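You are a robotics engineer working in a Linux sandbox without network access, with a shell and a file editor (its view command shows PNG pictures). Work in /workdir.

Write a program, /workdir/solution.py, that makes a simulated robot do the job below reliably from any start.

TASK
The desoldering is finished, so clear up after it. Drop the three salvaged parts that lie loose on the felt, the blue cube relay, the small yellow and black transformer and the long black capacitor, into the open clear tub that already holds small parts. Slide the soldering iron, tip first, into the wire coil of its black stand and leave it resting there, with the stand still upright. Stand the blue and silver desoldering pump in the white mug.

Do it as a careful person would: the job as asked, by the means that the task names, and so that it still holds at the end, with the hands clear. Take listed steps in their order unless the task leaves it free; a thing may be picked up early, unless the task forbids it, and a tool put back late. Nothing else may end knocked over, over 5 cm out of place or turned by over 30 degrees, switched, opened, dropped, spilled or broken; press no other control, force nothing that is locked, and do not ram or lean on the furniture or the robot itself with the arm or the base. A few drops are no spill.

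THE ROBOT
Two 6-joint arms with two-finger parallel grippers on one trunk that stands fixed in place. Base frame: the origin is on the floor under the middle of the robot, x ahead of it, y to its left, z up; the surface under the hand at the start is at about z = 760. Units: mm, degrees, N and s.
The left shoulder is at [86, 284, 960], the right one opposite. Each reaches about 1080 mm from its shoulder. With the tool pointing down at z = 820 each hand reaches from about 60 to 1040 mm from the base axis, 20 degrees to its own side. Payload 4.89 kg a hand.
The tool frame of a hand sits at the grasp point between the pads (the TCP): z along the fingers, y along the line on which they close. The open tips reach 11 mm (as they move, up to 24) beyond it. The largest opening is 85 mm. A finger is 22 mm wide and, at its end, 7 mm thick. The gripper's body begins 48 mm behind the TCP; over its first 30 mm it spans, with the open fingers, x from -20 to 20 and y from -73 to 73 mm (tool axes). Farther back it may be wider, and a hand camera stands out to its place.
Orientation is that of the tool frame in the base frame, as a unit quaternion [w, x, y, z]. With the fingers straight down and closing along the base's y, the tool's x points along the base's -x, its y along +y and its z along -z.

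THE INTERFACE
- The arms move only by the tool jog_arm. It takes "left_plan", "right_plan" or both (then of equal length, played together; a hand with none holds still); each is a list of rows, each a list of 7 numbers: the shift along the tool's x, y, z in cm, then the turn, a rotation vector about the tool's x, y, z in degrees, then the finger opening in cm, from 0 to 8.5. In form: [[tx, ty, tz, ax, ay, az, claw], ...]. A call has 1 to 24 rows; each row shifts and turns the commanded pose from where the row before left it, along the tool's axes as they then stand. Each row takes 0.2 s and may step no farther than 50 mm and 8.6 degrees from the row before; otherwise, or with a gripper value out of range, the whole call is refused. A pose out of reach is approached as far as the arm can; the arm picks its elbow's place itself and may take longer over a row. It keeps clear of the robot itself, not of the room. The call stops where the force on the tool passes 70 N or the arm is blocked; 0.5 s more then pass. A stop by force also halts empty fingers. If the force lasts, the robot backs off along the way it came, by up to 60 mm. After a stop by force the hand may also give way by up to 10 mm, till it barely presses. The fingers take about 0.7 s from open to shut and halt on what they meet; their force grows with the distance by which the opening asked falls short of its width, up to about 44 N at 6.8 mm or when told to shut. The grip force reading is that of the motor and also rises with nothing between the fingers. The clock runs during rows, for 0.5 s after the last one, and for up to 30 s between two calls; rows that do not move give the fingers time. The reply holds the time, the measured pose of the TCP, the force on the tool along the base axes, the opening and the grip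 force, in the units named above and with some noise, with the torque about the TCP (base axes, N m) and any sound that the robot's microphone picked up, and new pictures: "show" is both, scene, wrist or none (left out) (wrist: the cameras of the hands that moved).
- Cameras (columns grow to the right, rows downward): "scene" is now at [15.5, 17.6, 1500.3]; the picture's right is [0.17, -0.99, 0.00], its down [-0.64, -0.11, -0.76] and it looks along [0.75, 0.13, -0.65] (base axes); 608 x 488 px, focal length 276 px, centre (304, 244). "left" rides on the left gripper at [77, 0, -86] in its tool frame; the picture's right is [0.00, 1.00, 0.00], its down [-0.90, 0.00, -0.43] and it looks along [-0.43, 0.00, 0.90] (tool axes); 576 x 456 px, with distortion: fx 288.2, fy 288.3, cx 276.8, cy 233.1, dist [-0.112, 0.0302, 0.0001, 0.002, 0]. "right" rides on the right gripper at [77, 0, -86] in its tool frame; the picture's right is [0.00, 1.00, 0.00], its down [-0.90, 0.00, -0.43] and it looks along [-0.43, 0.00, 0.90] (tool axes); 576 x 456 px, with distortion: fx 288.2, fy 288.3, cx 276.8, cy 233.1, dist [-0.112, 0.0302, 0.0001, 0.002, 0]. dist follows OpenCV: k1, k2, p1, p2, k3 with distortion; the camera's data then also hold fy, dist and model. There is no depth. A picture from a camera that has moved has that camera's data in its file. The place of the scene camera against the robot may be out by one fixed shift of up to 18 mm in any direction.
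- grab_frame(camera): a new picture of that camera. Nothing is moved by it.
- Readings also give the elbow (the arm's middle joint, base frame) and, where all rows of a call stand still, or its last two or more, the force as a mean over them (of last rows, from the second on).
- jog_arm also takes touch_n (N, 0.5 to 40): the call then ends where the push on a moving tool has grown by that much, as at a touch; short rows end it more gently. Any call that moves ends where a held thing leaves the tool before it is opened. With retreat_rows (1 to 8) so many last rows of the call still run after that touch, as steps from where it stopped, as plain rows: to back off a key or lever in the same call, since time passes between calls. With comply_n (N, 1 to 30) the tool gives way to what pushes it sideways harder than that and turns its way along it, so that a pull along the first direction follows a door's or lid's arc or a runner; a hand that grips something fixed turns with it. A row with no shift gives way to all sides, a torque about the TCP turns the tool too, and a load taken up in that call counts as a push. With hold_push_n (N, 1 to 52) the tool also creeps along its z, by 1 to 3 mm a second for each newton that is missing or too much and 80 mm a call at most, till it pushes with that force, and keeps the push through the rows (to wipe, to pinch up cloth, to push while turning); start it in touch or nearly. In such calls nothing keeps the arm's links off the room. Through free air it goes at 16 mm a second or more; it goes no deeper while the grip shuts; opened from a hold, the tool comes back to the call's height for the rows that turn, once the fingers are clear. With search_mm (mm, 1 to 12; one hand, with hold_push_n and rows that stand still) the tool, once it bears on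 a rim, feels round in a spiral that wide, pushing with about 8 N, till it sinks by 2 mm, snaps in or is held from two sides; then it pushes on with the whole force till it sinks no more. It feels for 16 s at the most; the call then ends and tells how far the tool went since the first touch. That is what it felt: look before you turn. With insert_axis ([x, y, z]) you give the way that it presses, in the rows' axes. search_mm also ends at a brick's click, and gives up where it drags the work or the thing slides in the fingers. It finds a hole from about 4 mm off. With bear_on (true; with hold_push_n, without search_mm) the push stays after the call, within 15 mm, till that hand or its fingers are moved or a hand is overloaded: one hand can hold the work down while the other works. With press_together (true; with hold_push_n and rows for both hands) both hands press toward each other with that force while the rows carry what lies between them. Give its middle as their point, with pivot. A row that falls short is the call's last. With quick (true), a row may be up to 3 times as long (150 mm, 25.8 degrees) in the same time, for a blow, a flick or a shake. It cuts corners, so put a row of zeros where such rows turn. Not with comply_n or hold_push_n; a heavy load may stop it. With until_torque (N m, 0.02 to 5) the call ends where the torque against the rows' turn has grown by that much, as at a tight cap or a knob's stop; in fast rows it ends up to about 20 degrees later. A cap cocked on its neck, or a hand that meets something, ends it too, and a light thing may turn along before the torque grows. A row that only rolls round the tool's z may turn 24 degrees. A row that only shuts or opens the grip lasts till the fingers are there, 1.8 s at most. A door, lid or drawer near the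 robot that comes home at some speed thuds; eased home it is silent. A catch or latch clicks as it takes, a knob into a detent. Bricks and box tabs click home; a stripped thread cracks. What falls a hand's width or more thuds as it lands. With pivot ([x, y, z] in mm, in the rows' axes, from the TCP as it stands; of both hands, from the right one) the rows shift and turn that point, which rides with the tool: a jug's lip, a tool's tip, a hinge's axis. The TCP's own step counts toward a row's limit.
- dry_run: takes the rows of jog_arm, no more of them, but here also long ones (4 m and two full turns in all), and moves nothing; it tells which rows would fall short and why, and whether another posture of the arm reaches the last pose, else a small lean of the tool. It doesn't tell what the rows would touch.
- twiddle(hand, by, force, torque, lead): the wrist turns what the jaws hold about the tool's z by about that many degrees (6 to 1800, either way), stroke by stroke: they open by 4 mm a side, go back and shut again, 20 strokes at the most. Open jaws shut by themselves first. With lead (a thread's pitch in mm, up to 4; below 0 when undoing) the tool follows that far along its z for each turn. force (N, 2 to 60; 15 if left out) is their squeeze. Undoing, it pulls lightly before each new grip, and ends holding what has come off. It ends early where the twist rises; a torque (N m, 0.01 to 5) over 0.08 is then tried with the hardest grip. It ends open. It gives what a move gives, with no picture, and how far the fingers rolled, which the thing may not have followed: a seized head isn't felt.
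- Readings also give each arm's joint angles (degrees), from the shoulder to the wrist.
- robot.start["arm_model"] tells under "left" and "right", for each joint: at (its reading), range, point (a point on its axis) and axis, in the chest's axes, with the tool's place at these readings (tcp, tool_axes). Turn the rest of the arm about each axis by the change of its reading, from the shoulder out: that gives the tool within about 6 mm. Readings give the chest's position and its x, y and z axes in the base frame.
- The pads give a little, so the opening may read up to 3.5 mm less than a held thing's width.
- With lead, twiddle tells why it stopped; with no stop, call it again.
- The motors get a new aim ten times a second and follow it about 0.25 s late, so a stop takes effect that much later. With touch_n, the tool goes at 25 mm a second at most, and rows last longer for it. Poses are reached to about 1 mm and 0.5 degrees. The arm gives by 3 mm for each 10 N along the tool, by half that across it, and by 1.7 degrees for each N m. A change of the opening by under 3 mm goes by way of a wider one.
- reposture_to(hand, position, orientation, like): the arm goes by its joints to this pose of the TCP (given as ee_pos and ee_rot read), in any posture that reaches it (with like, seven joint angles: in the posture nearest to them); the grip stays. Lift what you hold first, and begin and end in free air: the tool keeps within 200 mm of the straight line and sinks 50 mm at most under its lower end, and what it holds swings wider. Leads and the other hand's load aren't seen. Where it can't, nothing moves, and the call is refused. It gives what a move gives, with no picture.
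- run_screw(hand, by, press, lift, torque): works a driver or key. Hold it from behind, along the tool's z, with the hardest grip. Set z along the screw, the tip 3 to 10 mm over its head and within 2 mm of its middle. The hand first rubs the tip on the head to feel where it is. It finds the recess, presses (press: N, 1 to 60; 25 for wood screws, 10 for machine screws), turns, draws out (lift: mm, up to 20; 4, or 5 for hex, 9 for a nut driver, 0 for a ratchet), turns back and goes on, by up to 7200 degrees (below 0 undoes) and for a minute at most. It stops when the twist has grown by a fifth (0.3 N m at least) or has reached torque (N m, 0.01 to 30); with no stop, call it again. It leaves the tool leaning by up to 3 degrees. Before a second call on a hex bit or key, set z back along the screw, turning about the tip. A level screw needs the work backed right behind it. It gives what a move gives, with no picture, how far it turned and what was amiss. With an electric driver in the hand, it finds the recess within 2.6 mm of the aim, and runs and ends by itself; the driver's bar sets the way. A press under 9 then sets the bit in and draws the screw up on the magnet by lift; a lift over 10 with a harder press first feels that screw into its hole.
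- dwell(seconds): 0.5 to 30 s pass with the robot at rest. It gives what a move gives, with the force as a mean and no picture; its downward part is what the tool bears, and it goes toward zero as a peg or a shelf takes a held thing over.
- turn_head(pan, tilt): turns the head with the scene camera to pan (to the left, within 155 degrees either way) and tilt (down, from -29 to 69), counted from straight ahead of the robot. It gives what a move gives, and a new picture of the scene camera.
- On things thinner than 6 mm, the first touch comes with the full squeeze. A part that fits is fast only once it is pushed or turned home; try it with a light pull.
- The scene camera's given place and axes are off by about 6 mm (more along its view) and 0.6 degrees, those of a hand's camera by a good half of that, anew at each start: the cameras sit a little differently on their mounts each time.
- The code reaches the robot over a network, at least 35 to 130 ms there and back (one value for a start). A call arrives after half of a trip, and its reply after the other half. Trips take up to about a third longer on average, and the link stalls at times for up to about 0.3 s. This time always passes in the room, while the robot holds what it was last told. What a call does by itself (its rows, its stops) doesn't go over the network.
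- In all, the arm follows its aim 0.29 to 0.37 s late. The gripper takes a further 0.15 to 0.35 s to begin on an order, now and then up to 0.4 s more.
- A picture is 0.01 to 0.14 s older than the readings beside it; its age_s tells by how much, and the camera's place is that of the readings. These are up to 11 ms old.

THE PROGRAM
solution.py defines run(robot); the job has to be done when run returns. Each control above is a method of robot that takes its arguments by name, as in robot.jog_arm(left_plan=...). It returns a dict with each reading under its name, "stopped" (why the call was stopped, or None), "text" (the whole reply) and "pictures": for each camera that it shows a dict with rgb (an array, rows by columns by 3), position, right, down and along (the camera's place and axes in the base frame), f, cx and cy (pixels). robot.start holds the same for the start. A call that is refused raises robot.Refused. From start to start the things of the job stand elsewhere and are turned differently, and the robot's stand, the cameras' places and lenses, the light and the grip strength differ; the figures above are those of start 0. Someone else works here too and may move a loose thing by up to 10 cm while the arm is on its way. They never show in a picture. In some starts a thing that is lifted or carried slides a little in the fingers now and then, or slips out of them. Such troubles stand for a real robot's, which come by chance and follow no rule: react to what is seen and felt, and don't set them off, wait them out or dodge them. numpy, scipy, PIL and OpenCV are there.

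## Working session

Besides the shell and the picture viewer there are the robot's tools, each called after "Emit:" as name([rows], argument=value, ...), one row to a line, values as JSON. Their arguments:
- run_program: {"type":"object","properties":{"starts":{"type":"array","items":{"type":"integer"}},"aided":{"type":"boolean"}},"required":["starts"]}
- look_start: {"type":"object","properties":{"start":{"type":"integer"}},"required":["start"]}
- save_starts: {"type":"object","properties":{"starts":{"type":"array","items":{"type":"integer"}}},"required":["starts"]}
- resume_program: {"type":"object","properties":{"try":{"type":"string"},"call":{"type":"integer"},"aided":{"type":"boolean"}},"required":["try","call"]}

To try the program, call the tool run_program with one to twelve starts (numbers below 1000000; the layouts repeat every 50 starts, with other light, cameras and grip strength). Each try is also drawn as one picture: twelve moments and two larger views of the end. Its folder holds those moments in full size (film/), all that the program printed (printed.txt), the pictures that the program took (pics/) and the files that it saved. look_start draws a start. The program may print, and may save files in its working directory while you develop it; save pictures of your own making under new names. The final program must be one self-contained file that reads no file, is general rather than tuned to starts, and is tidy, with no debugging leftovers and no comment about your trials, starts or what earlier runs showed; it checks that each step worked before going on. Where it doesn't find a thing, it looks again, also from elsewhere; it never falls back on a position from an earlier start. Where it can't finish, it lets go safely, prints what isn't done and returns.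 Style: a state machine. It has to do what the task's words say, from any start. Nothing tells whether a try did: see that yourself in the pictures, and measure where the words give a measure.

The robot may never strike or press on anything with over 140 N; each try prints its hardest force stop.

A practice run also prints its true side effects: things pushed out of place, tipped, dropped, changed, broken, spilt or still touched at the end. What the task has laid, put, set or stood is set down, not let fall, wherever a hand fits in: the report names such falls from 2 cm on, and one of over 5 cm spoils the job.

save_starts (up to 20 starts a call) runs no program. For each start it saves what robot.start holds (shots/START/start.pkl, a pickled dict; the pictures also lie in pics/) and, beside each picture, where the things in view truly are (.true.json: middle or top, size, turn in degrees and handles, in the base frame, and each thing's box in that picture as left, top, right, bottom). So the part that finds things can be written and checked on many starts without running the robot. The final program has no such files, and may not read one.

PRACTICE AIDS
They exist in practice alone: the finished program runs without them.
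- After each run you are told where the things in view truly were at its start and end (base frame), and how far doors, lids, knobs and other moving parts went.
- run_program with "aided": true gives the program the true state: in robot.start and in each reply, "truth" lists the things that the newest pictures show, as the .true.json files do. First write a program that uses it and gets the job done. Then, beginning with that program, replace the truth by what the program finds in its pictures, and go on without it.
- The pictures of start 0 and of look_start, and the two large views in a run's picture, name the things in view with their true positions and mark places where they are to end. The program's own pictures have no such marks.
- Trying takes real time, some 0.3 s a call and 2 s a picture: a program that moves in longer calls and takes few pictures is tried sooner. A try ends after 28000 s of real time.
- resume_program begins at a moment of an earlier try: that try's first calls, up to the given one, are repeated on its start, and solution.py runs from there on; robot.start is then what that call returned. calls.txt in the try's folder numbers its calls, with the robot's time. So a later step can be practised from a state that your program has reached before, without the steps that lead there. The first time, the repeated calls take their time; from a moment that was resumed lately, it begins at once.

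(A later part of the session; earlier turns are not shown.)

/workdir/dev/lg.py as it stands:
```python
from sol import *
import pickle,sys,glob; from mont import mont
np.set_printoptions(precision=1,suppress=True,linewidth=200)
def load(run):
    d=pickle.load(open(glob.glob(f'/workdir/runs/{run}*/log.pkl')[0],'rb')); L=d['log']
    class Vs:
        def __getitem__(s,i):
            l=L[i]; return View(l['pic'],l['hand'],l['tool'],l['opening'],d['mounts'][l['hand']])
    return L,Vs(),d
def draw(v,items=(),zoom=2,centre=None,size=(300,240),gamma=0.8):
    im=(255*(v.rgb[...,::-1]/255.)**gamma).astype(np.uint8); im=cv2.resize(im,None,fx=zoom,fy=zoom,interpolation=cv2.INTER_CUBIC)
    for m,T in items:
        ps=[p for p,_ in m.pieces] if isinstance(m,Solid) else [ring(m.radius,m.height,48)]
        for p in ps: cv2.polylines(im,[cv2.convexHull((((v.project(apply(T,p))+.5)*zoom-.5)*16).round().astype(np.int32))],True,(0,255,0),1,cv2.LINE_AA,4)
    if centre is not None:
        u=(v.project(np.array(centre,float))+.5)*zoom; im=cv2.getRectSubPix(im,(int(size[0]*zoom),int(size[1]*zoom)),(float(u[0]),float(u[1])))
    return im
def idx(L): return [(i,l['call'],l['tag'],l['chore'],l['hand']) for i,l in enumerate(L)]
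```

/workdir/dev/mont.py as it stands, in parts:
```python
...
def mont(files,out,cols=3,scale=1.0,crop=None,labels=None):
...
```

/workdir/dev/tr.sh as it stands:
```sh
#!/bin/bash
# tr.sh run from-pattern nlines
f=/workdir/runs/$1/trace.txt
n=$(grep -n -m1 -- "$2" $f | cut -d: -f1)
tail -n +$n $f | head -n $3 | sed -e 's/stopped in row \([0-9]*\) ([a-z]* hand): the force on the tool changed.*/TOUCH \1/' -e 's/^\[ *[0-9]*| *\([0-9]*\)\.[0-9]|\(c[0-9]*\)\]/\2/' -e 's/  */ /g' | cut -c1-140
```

Emit:
run_program(starts=[1,2,3,6], aided=true)

```text
start 1: the program ran to its end; ended at 585 s after 226 calls; force stops 0; side effects: none; picture: runs/024_start1/film.png
truly, at the start (base frame, mm): small yellow transformer middle [780.0, -80.0, 768.0], turned 90.0 degrees; clear parts tub middle [657.0, -217.0, 788.0], turned 163.0 degrees; blue relay middle [770.0, 71.0, 767.0], turned 178.0 degrees; long black capacitor middle [880.0, -70.0, 766.0], turned 90.0 degrees; soldering iron middle [912.0, 220.0, 771.0], turned -69.0 degrees; iron stand coil top [654.0, 127.0, 803.0], turned 63.0 degrees; blue desoldering pump middle [821.0, 23.0, 773.0], turned -170.0 degrees; mug middle [564.0, -34.0, 807.0], turned -5.0 degrees; soldering iron stand middle [651.0, 142.0, 818.0], turned 63.0 degrees; lid middle [515.0, -180.0, 812.0], turned 90.0 degrees; brass wool middle [635.0, 300.0, 781.0], slid to -0.0 (shut 0.0, open 14.0); brass wool tip cleaner middle [635.0, 300.0, 775.0], turned 90.0 degrees; lidded spare tub middle [515.0, -180.0, 787.0], turned 90.0 degrees; solder wire reel middle [548.0, 413.0, 774.0], turned 70.0 degrees; black flux brush middle [469.0, 272.0, 764.0], turned 93.0 degrees; black speaker cabinet middle [739.0, -427.0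, 945.0], turned 90.0 degrees
truly, at the end (base frame, mm): small yellow transformer middle [659.0, -219.0, 780.0], turned 32.0 degrees; clear parts tub middle [657.0, -217.0, 788.0], turned 163.0 degrees; blue relay middle [669.0, -206.0, 772.0], turned 55.0 degrees; long black capacitor middle [678.0, -196.0, 781.0], turned 32.0 degrees; soldering iron middle [574.0, 172.0, 903.0], turned 152.0 degrees; iron stand coil top [656.0, 128.0, 803.0], turned 62.0 degrees; blue desoldering pump middle [568.0, -40.0, 856.0], turned -16.0 degrees; mug middle [564.0, -34.0, 807.0], turned -5.0 degrees; soldering iron stand middle [653.0, 144.0, 818.0], turned 62.0 degrees; lid middle [270.0, -695.0, 970.0], turned 120.0 degrees; blue box capacitor middle [367.0, 352.0, 770.0], turned 90.0 degrees; black relay middle [362.0, 327.0, 771.0], turned 90.0 degrees; yellow taped choke middle [334.0, 310.0, 770.0], turned 90.0 degrees; sponge middle [510.0, -400.0, 776.0]; green power supply board middle [350.0, 300.0, 769.0], turned 90.0 degrees; cross screwdriver middle [480.0, 510.0, 775.0], turned 92.0 degrees
truly, parts that move: brass wool slides from 0 (shut) to 14 (open) mm: -0 at the start, -0 to -0 on the way, -0 at the end; desoldering pump plunger slides from 0 (shut) to 48 (open) mm: 45 at the start, 45 to 45 on the way, 45 at the end; soldering iron heat dial turns from 0 (shut) to 250 (open) degrees: 150 at the start, 150 to 150 on the way, 150 at the end; desoldering pump release button slides from 0 (shut) to 3 (open) mm: -0 at the start, -0 to -0 on the way, -0 at the end; tweezers leg turns from 0 (shut) to 5 (open) degrees: -0 at the start, -0 to -0 on the way, -0 at the end
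approach: the pump is no longer there

start 2: the program ran to its end; ended at 448 s after 178 calls; force stops 0; side effects: none; picture: runs/024_start2/film.png
truly, at the start (base frame, mm): small yellow transformer middle [570.0, 180.0, 768.0], turned -90.0 degrees; clear parts tub middle [675.0, 311.0, 788.0], turned -131.0 degrees; blue relay middle [702.0, 114.0, 767.0], turned -38.0 degrees; long black capacitor middle [470.0, 170.0, 766.0], turned -90.0 degrees; soldering iron middle [435.0, -155.0, 771.0], turned -91.0 degrees; iron stand coil top [696.0, -27.0, 803.0], turned -117.0 degrees; blue desoldering pump middle [529.0, 71.0, 770.0], turned -1.0 degrees; mug middle [819.0, 135.0, 807.0], turned -60.0 degrees; soldering iron stand middle [699.0, -42.0, 818.0], turned -117.0 degrees; black speaker cabinet middle [611.0, 527.0, 945.0], turned -90.0 degrees; soldering iron heat dial middle [434.0, -212.0, 780.0], turned to 150.0 degrees (shut 0.0, open 250.0); brass wool middle [715.0, -200.0, 781.0], slid to -0.0 (shut 0.0, open 14.0); rosin lump middle [568.0, 300.0, 764.0], turned -90.0 degrees; brass wool tip cleaner middle [715.0, -200.0, 775.0], turned -90.0 degrees; soldering iron cord middle [571.0, -338.0, 766.0]; desoldering pump release button middle [524.0, 71.0, 784.0], slid to -0.0 (shut 0.0, open 3.0)
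truly, at the end (base frame, mm): small yellow transformer middle [678.0, 333.0, 776.0], turned -39.0 degrees; clear parts tub middle [670.0, 307.0, 788.0], turned -134.0 degrees; blue relay middle [683.0, 315.0, 774.0], turned 149.0 degrees; long black capacitor middle [657.0, 325.0, 775.0], turned -115.0 degrees; soldering iron middle [779.0, -70.0, 903.0], turned -27.0 degrees; iron stand coil top [696.0, -27.0, 803.0], turned -117.0 degrees; blue desoldering pump middle [833.0, 147.0, 856.0], turned -11.0 degrees; mug middle [819.0, 135.0, 807.0], turned -60.0 degrees; soldering iron stand middle [700.0, -42.0, 818.0], turned -117.0 degrees; black speaker cabinet middle [611.0, 527.0, 945.0], turned -90.0 degrees; penlight battery middle [450.0, -470.0, 767.0], turned -90.0 degrees; penlight battery middle [490.0, -470.0, 767.0], turned -82.0 degrees
truly, parts that move: soldering iron heat dial turns from 0 (shut) to 250 (open) degrees: 150 at the start, 150 to 150 on the way, 150 at the end; brass wool slides from 0 (shut) to 14 (open) mm: -0 at the start, -0 to -0 on the way, -0 at the end; desoldering pump release button slides from 0 (shut) to 3 (open) mm: -0 at the start, -0 to -0 on the way, -0 at the end; desoldering pump plunger slides from 0 (shut) to 48 (open) mm: 45 at the start, 45 to 45 on the way, 45 at the end; tweezers leg turns from 0 (shut) to 5 (open) degrees: -0 at the start, -0 to -0 on the way, -0 at the end; left bench drawer slides from 0 (shut) to 320 (open) mm: 92 at the start, 92 to 92 on the way, 92 at the end
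grasp: the pump has moved

start 3: the program ran to its end; ended at 1728 s after 564 calls; force stops 0; side effects: iron on the floor; picture: runs/024_start3/film.png
truly, at the start (base frame, mm): small yellow transformer middle [570.0, 230.0, 768.0], turned -90.0 degrees; clear parts tub middle [647.0, 263.0, 788.0], turned -175.0 degrees; blue relay middle [649.0, 341.0, 767.0], turned -120.0 degrees; long black capacitor middle [470.0, 220.0, 766.0], turned -90.0 degrees; soldering iron middle [459.0, -70.0, 771.0], turned -104.0 degrees; iron stand coil top [696.0, 23.0, 803.0], turned -117.0 degrees; blue desoldering pump middle [529.0, 121.0, 770.0], turned -1.0 degrees; mug middle [870.0, 171.0, 807.0], turned 176.0 degrees; soldering iron stand middle [699.0, 8.0, 818.0], turned -117.0 degrees; black speaker cabinet middle [611.0, 578.0, 945.0], turned -90.0 degrees; rosin lump middle [568.0, 350.0, 764.0], turned -90.0 degrees; pale yellow disc capacitor middle [626.0, 256.0, 776.0], turned -155.0 degrees; dark green capacitor middle [624.0, 242.0, 770.0], turned -175.0 degrees; small black capacitor middle [653.0, 283.0, 769.0], turned -179.0 degrees; dark purple capacitor middle [646.0, 254.0, 770.0], turned -125.0 degrees; small yellow capacitor middle [664.0, 286.0, 766.0], turned -168.0 degrees
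truly, at the end (base frame, mm): small yellow transformer middle [626.0, 265.0, 773.0], turned -165.0 degrees; clear parts tub middle [639.0, 243.0, 788.0], turned -175.0 degrees; blue relay middle [644.0, 256.0, 771.0], turned 141.0 degrees; long black capacitor middle [625.0, 215.0, 781.0], turned 121.0 degrees; soldering iron middle [290.0, -314.0, 108.0], turned 173.0 degrees; iron stand coil top [692.0, 24.0, 804.0], turned -113.0 degrees; blue desoldering pump middle [902.0, 189.0, 856.0], turned 50.0 degrees; mug middle [870.0, 171.0, 807.0], turned 176.0 degrees; soldering iron stand middle [697.0, 9.0, 819.0], turned -113.0 degrees; black speaker cabinet middle [611.0, 578.0, 945.0], turned -90.0 degrees; penlight battery middle [450.0, -420.0, 767.0], turned -90.0 degrees; penlight battery middle [482.0, -424.0, 767.0], turned -74.0 degrees; cartridge fuse middle [479.0, -501.0, 763.0], turned -60.0 degrees
truly, parts that move: soldering iron heat dial turns from 0 (shut) to 250 (open) degrees: 150 at the start, 150 to 150 on the way, 150 at the end; desoldering pump release button slides from 0 (shut) to 3 (open) mm: -0 at the start, -0 to -0 on the way, -0 at the end; desoldering pump plunger slides from 0 (shut) to 48 (open) mm: 45 at the start, 45 to 45 on the way, 45 at the end; brass wool slides from 0 (shut) to 14 (open) mm: -0 at the start, -0 to -0 on the way, -0 at the end; tweezers leg turns from 0 (shut) to 5 (open) degrees: -0 at the start, -0 to -0 on the way, -0 at the end; left bench drawer slides from 0 (shut) to 320 (open) mm: 92 at the start, 92 to 92 on the way, 92 at the end
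grasp: the pump did not come up
relocate: the iron was not found
relocate: the iron was not found
relocate: the iron was not found
relocate: the iron was not found
relocate: the iron was not found
relocate: the iron was not found
approach: no room to take the iron
Not done: the soldering iron into its stand

start 6: the program ran to its end; ended at 413 s after 163 calls; force stops 0; side effects: none; picture: runs/024_start6/film.png
truly, at the start (base frame, mm): small yellow transformer middle [620.0, 230.0, 768.0], turned -90.0 degrees; clear parts tub middle [746.0, 367.0, 788.0], turned 71.0 degrees; blue relay middle [593.0, 310.0, 767.0], turned 55.0 degrees; long black capacitor middle [520.0, 220.0, 766.0], turned -90.0 degrees; soldering iron middle [567.0, -37.0, 771.0], turned 89.0 degrees; iron stand coil top [746.0, 23.0, 803.0], turned -117.0 degrees; blue desoldering pump middle [578.0, 145.0, 771.0], turned 3.0 degrees; mug middle [840.0, 177.0, 807.0], turned -60.0 degrees; soldering iron stand middle [749.0, 8.0, 818.0], turned -117.0 degrees; black speaker cabinet middle [661.0, 578.0, 945.0], turned -90.0 degrees; rosin lump middle [618.0, 350.0, 764.0], turned -90.0 degrees; soldering iron heat dial middle [568.0, 20.0, 780.0], turned to 150.0 degrees (shut 0.0, open 250.0); black capacitor middle [723.0, 350.0, 770.0], turned -164.0 degrees; dark green capacitor middle [736.0, 396.0, 770.0], turned 71.0 degrees; pale yellow disc capacitor middle [749.0, 389.0, 776.0], turned 90.0 degrees; dark purple capacitor middle [738.0, 371.0, 770.0], turned 121.0 degrees
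truly, at the end (base frame, mm): small yellow transformer middle [769.0, 386.0, 778.0], turned 125.0 degrees; clear parts tub middle [746.0, 367.0, 788.0], turned 71.0 degrees; blue relay middle [765.0, 364.0, 771.0], turned 64.0 degrees; long black capacitor middle [749.0, 386.0, 783.0], turned -33.0 degrees; soldering iron middle [827.0, -19.0, 903.0], turned -27.0 degrees; iron stand coil top [743.0, 24.0, 803.0], turned -117.0 degrees; blue desoldering pump middle [841.0, 213.0, 856.0], turned 58.0 degrees; mug middle [840.0, 177.0, 807.0], turned -60.0 degrees; soldering iron stand middle [746.0, 9.0, 818.0], turned -117.0 degrees; black speaker cabinet middle [661.0, 578.0, 945.0], turned -90.0 degrees; penlight battery middle [500.0, -420.0, 767.0], turned -90.0 degrees; penlight battery middle [540.0, -420.0, 767.0], turned -82.0 degrees
truly, parts that move: soldering iron heat dial turns from 0 (shut) to 250 (open) degrees: 150 at the start, 150 to 150 on the way, 150 at the end; brass wool slides from 0 (shut) to 14 (open) mm: -0 at the start, -0 to -0 on the way, -0 at the end; desoldering pump plunger slides from 0 (shut) to 48 (open) mm: 45 at the start, 45 to 45 on the way, 45 at the end; tweezers leg turns from 0 (shut) to 5 (open) degrees: -0 at the start, -0 to -0 on the way, -0 at the end; desoldering pump release button slides from 0 (shut) to 3 (open) mm: -0 at the start, -0 to -0 on the way, -0 at the end
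```

```bash
cd /workdir; dev/tr.sh 024_start3 "APPROACH iron" 100 | grep -v "gaze\|track stand"; grep -h "cord F" runs/024_*/trace.txt
```

```text
c104 APPROACH iron
c104 best_grip left [453.2 -93.7 787.5] yaw 77 pitch 42 roll 0
c109 track iron 0.84 err [0.7 1.4 0.3 0.4] tilt 1
c109 best_grip left [453.6 -93.9 787.5] yaw 76 pitch 42 roll 0
c110 GRASP iron
c112 track iron 0.63 err [0.2 0.5 0.3 0.5] tilt 1
c113 jog left [452.2 -94.1 786.6] F [-0.1 -0.4 0.6] w 39.7 
c114 track iron 0.60 err [0.3 0.5 0.3 0.3] tilt 1
c116 set_claw left 0 -> 18.5
c117 CARRY iron
c119 carry seat [773.2 -15.4 940. ] z [ 1.5 -0.8 -9.9]
c119 ALIGN iron
c123 measure_hold tip [ 99.3 0. 109.7] axis [-41.1] err [ 0.1 0.5 -0. 1.1] tilt 51
c124 LOWER iron
c125 cord F(side,back,up) [ 15. -3. -95.]
c126 jog left [784.1 -22.7 959.5] F [-0.4 -0.2 -0.6] w 18.5 
c128 measure_hold tip [ 99.9 0. 110.3] axis [-41.1] err [-0.6 0.6 -0.8 -0.1] tilt 52
c130 jog left [779.7 -19.6 952.6] F [-0.6 -0.6 -1.1] w 18.5 
c131 jog left [772.5 -15.2 941.1] F [-0.2 -0.3 0. ] w 18.5 TOUCH 13
c131 feel_in True -0.2
c131 RELEASE iron
c134 VERIFY iron
c136 fit_free iron 0.75 moved [4.4 1.5] elev 46 err [-7.4 4.3 1.9 0.3] tilt 53
c136 resting True
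c136 APPROACH pump
c136 best_grip left [616.7 118.8 787.4] yaw 178 pitch 42 roll 0
c141 track pump 0.84 err [ 1.6 -0. 0.5 -0.2] tilt 1
c141 best_grip left [617.8 119.2 787.4] yaw 179 pitch 42 roll 0
c142 GRASP pump
c144 track pump 0.84 err [ 1.5 -0.5 0.5 -0.2] tilt 1
c145 jog left [618. 119.1 786.9] F [ 0.4 -0.3 0. ] w 40.2 
c146 track pump 0.80 err [ 0.5 -0.1 0.5 -0.2] tilt 1
c148 set_claw left 0 -> 21.6
c149 jog left [616.6 119.2 867.3] F [ 0.2 -0.4 0. ] w 0.0 stopped in row 8 (left hand): the held thing left the tool; the commanded pose is 
c149 !! Trouble('the pump did not come up')
c149 RECOVER pump
c150 RELOCATE pump
c153 find pump 0.88 [426.9 123.8 -1.8] err [ 0.9 -0.4 0.5 -0.8] tilt 1
c153 APPROACH pump
c153 best_grip left [608.7 118.1 788.5] yaw 178 pitch 18 roll 0
c156 track pump 0.84 err [ 0.6 0.1 0.5 -0.6] tilt 1
c156 best_grip left [608.4 118.8 788.5] yaw 178 pitch 18 roll 0
c157 GRASP pump
c159 track pump 0.79 err [ 0.7 -0.2 0.5 -0.8] tilt 1
c160 jog left [608.8 119.4 788.1] F [-0.7 0. 0.6] w 39.5 
c161 track pump 0.79 err [ 1.4 -0.2 0.5 -0.8] tilt 1
c163 set_claw left 0 -> 21.6
c164 CARRY pump
c167 carry seat [902.3 184. 949.3] z [ 6.1 6.1 -5. ]
c167 ALIGN pump
c172 measure_hold tip [167.4 0. 76.4] axis [-18.8] err [ 0.1 0.9 -0.1 0.1] tilt 79
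c172 find mug 0.65 [888. 169. 0.] err [-1. -0.7 -0. ] tilt 0
c173 LOWER pump
c174 jog left [901.5 182.9 965.7] F [-0.2 0.9 -0.7] w 21.6 
c175 jog left [902.8 183. 949.8] F [ 0.4 -0.6 0.5] w 21.6 TOUCH 14
c175 feel_in True -1.1
c175 RELEASE pump
c177 VERIFY pump
c179 find mug 0.65 [888. 170. 0.] err [-1. 0.3 -0. ] tilt 0
c179 fit_free pump 0.86 moved [11.2 5.9] elev 52 err [ 0.1 0.5 -0.7 -2.1] tilt 65
c179 resting True
c179 INSPECT pump
c182 jog right [ 379.8 -399.8 1185.5] F [ 0.3 0.4 -0.4] w 84.7 heard: thud, thud
c185 fit_free iron 0.07 moved [20. 11.2] elev 33 err [481.4 302.1 786.3 159.5] tilt 92
c185 resting False
c187 fit_free iron 0.04 moved [12.2 5.9] elev 38 err [480.8 301.5 787.1 163. ] tilt 92
c187 resting False
c189 fit_free iron 0.04 moved [29.8 15.1] elev 33 err [475.7 307.3 779.4 162.7] tilt 92
c189 resting False
c193 fit_free iron 0.06 moved [23.3 18.9] elev 25 err [487. 302.3 772.8 162.7] tilt 92
c193 resting False
c195 fit_free iron 0.06 moved [14.8 9.8] elev 34 err [484.1 302.5 784.2 163.2] tilt 92
c195 resting False
c197 fit_free iron 0.06 moved [10. 7.5] elev 36 err [485.5 302.9 782.6 163.2] tilt 92
c197 resting False
c201 find mug 0.64 [888. 170. 0.] err [-1. 0.3 -0. ] tilt 0
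c201 fit_free pump 0.93 moved [15.4 9. ] elev 49 err [ 0.8 1.6 -1.6 -2.9] tilt 65
c201 resting True
c201 RELOCATE iron
[ 376|300.8|c121]   cord F(side,back,up) [  8.  -7. -95.]
[ 373|299.4|c118]   cord F(side,back,up) [ 12.   4. -95.]
[ 386|321.9|c125]   cord F(side,back,up) [ 15.  -3. -95.]
[ 361|289.6|c115]   cord F(side,back,up) [-11.   2. -81.]
```

View /workdir/runs/024_start3/film.png

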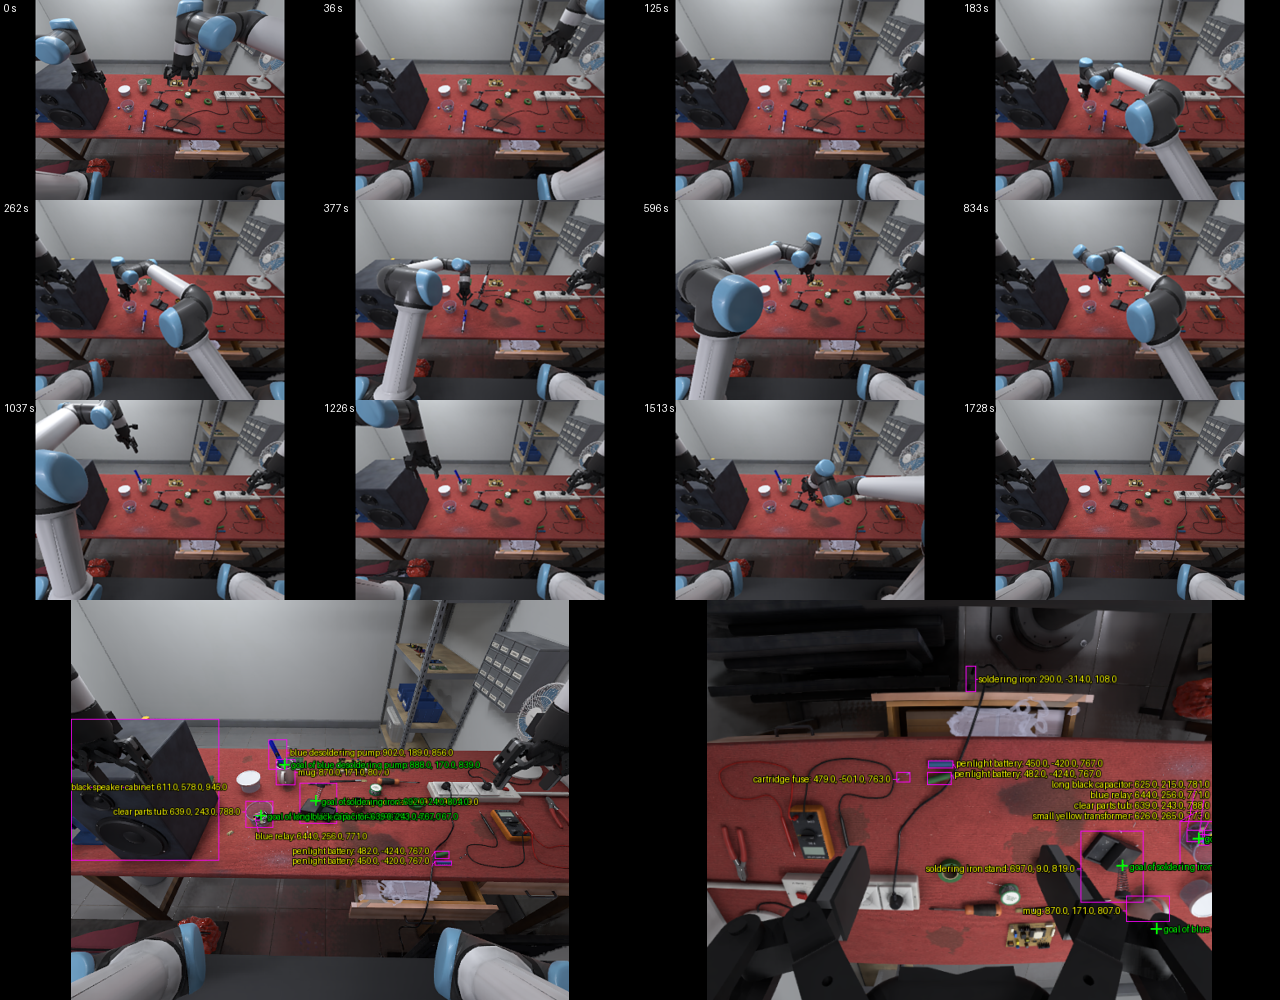

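```bash
cd /workdir/dev; python - <<'E'
from lg import *
L,V,d=load('024_start3')
for j in d['jog']:
    if j['call'] in (168,169,170,180,181,182): print(j['call'],j['hand'],j['pos'],j['f'],len(j['rows']))
ims=[];lab=[]
for r in (3,2,6,1):
    L,V,d=load(f'024_start{r}')
    ks=[i for i,l in enumerate(L) if (l['tag']=='inspect' and l['chore']=='iron' and r!=3)][:1]+[i for i,l in enumerate(L) if l['tag']=='align' and l['chore']=='pump'][-(2 if r==3 else 1):]
    for i in ks: ims.append(draw(V[i],zoom=1)); lab.append(f"{r} c{L[i]['call']} {L[i]['tag']} {L[i]['hand']}")
mont(ims,'../view/a.png',4,0.8,labels=lab)
E
```

```text
168 right [636.9, -316.0, 1197.4] [ 1.2  0.  -0.4] 17
169 right [844.5, -159.1, 1097.3] [0.9 0.6 0.2] 17
170 right [914.3, 16.4, 929.5] [ 0.3 -1.   1. ] 16
180 right [830.9, -175.9, 1110.2] [-0.6  1.  -1. ] 17
181 right [615.5, -327.9, 1201.9] [ 0.  -0.2 -0.4] 17
182 right [379.8, -399.8, 1185.5] [ 0.3  0.4 -0.4] 16
```

View /workdir/view/a.png

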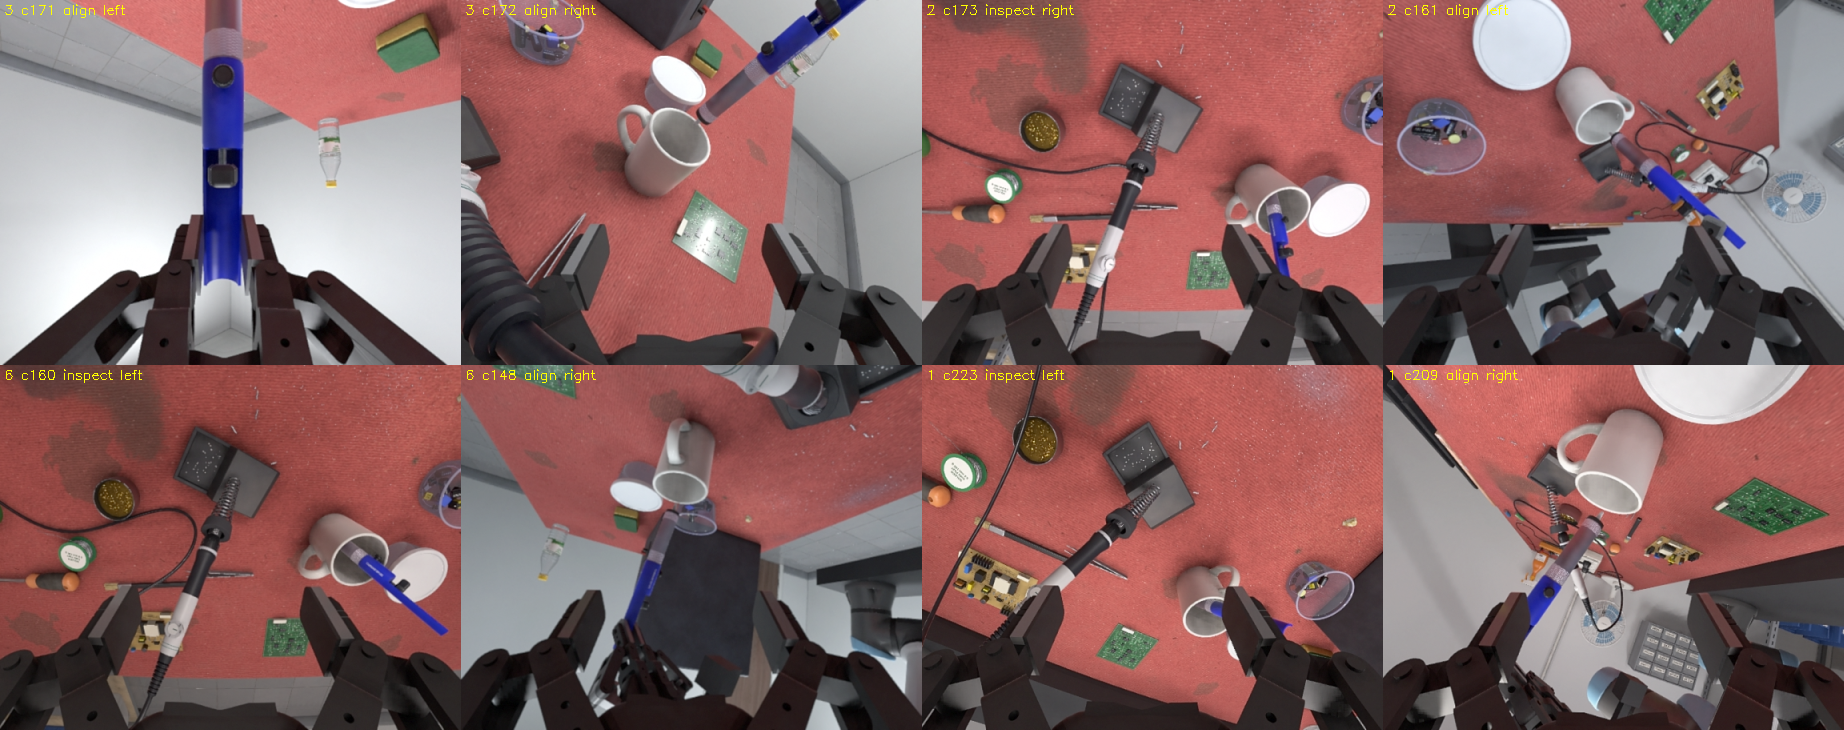

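```bash
cd /workdir/dev; cat > mv.py <<'E'
from lg import *
# mv.py run... : when did things move (from truth in aided logs)
for run in sys.argv[1:]:
    L,V,d=load(run); last={}; print(run)
    for l in L:
        for t in l['truth'] or []:
            n=t['name']
            if 'centre' not in t or 'moves' in t or any(w in n for w in('capacitor','relay','chip','slug','transformer','resistor','cord','lid','fuse','diode','transistor','choke')) or n in('soldering iron','blue desoldering pump'): continue
            c=np.array(t['centre'])
            if n in last and np.linalg.norm(c-last[n][0])>3.5: print('  ',n,last[n][0],'->',c,'calls',last[n][1],l['call'],l['tag'],l['chore'])
            last[n]=(c,l['call'])
E
python mv.py 024_start3 024_start2 024_start1 024_start6 | cut -c1-150 | head -30; cd ..; dev/tr.sh 024_start3 "APPROACH relay" 62 | grep -v "track\|gaze\|find"
```

```text
024_start3
   penlight battery [ 450. -420.  767.] -> [ 490. -420.  767.] calls 8 8 begin relay
   penlight battery [ 490. -420.  767.] -> [ 450. -420.  767.] calls 8 11 begin relay
   penlight battery [ 450. -420.  767.] -> [ 490. -420.  767.] calls 11 11 begin relay
   penlight battery [ 490. -420.  767.] -> [ 450. -420.  767.] calls 11 14 begin relay
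   penlight battery [ 450. -420.  767.] -> [ 490. -420.  767.] calls 14 14 begin relay
   clear parts tub [647. 263. 788.] -> [639. 243. 788.] calls 52 58 align relay
   dark grey inductor [626. 258. 769.] -> [617. 238. 769.] calls 52 64 verify relay
   penlight battery [ 490. -420.  767.] -> [ 450. -420.  767.] calls 14 236 relocate iron
   penlight battery [ 450. -420.  767.] -> [ 482. -424.  767.] calls 236 236 relocate iron
   penlight battery [ 482. -424.  767.] -> [ 450. -420.  767.] calls 236 238 relocate iron
   penlight battery [ 450. -420.  767.] -> [ 482. -424.  767.] calls 238 238 relocate iron
   penlight battery [ 482. -424.  767.] -> [ 450. -420.  767.] calls 238 240 relocate iron
   penlight battery [ 450. -420.  767.] -> [ 482. -424.  767.] calls 240 240 relocate iron
   penlight battery [ 482. -424.  767.] -> [ 450. -420.  767.] calls 240 293 relocate iron
   penlight battery [ 450. -420.  767.] -> [ 482. -424.  767.] calls 293 293 relocate iron
   penlight battery [ 482. -424.  767.] -> [ 450. -420.  767.] calls 293 295 relocate iron
   penlight battery [ 450. -420.  767.] -> [ 482. -424.  767.] calls 295 295 relocate iron
   penlight battery [ 482. -424.  767.] -> [ 450. -420.  767.] calls 295 297 relocate iron
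   penlight battery [ 450. -420.  767.] -> [ 482. -424.  767.] calls 297 297 relocate iron
   penlight battery [ 482. -424.  767.] -> [ 450. -420.  767.] calls 297 350 relocate iron
   penlight battery [ 450. -420.  767.] -> [ 482. -424.  767.] calls 350 350 relocate iron
   penlight battery [ 482. -424.  767.] -> [ 450. -420.  767.] calls 350 352 relocate iron
   penlight battery [ 450. -420.  767.] -> [ 482. -424.  767.] calls 352 352 relocate iron
   penlight battery [ 482. -424.  767.] -> [ 450. -420.  767.] calls 352 354 relocate iron
   penlight battery [ 450. -420.  767.] -> [ 482. -424.  767.] calls 354 354 relocate iron
   penlight battery [ 482. -424.  767.] -> [ 450. -420.  767.] calls 354 407 relocate iron
   penlight battery [ 450. -420.  767.] -> [ 482. -424.  767.] calls 407 407 relocate iron
   penlight battery [ 482. -424.  767.] -> [ 450. -420.  767.] calls 407 409 relocate iron
   penlight battery [ 450. -420.  767.] -> [ 482. -424.  767.] calls 409 409 relocate iron
c35 APPROACH relay
c35 best_grip right [649.3 336.1 788.5] yaw 89 pitch 16 roll 0
c39 best_grip right [622.9 344.7 790. ] yaw -30 pitch 48 roll -11
c47 best_grip right [626.4 346.2 788.4] yaw -23 pitch 48 roll -5
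c48 GRASP relay
c51 jog right [627.8 348.2 787.3] F [-0.4 0.2 0. ] w 32.6 
c54 set_claw right 0 -> 16.9
c55 CARRY relay
c57 carry seat [647.3 262.3 826.9] z [ 0.4 2. -9.8]
c57 ALIGN relay
c59 LOWER relay
c60 jog right [637.9 241.7 841.2] F [ 0. -0.1 -0.2] w 16.9 
c61 jog right [637.7 241.6 827.1] F [-0.5 0.2 -0.6] w 16.9 
c61 feel_in True 0.3
c61 RELEASE relay
c63 VERIFY relay
c64 resting True
c64 APPROACH transformer
c64 best_grip right [567.2 230.1 787.8] yaw 5 pitch 8 roll 0
c67 best_grip right [563.5 229.4 788.6] yaw -1 pitch 16 roll 0
c68 GRASP transformer
c71 jog right [561.9 228.6 789. ] F [ 0. -0.6 -0.4] w 31.2 
c74 set_claw right 0 -> 16.1
c75 CARRY transformer
c78 carry seat [638.7 246.6 816. ] z [ 0. 4.1 -9.1]
c78 ALIGN transformer
c80 LOWER transformer
c81 jog right [638.5 243.8 829.5] F [ 0.8 0.1 -0.3] w 15.9 
c82 jog right [638.6 245.6 816.3] F [-0.3 0.6 0.2] w 15.9 
c82 feel_in True 0.3
c82 RELEASE transformer
c84 VERIFY transformer
c85 resting True
c85 APPROACH capacitor
c85 best_grip right [470. 219.4 786.5] yaw -1 pitch 0 roll 0
c88 best_grip right [469. 219.6 786.5] yaw 0 pitch 0 roll 0
c89 GRASP capacitor
c92 jog right [468.9 219.7 785.6] F [0.2 0.3 0. ] w 28.8 
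c95 set_claw right 0 -> 11.8
c96 CARRY capacitor
c97 carry seat [639. 243.1 826.2] z [ -0. 0. -10.]
c97 ALIGN capacitor
c99 LOWER capacitor
c100 jog right [639. 243.7 841.2] F [ 0.2 -0.1 0.1] w 11.8 
```

```bash
cd /workdir && wc -l src/*.py dev/*.py | tail -40
```

```text
     7 dev/build.py
    69 dev/cam.py
     8 dev/ed.py
    17 dev/hm.py
     1 dev/hook.py
    35 dev/kin.py
    18 dev/lg.py
    19 dev/mont.py
    11 dev/mv.py
    17 dev/pd.py
    67 dev/plan.py
     7 dev/sh.py
  1489 dev/sol.py
    30 dev/survey_run.py
    14 dev/t1.py
    15 dev/t10.py
    13 dev/t11.py
    19 dev/t12.py
     7 dev/t13.py
    11 dev/t14.py
    13 dev/t15.py
     9 dev/t16.py
    20 dev/t17.py
    16 dev/t18.py
    16 dev/t2.py
    37 dev/t3.py
    20 dev/t4.py
    13 dev/t5.py
     6 dev/t6.py
    17 dev/t7.py
    20 dev/t8.py
    34 dev/t9.py
    16 dev/tab.py
    74 dev/trace.py
    16 dev/x1.py
    21 dev/x2.py
    23 dev/x3.py
    22 dev/x4.py
    22 dev/xb.py
  3817 total
```

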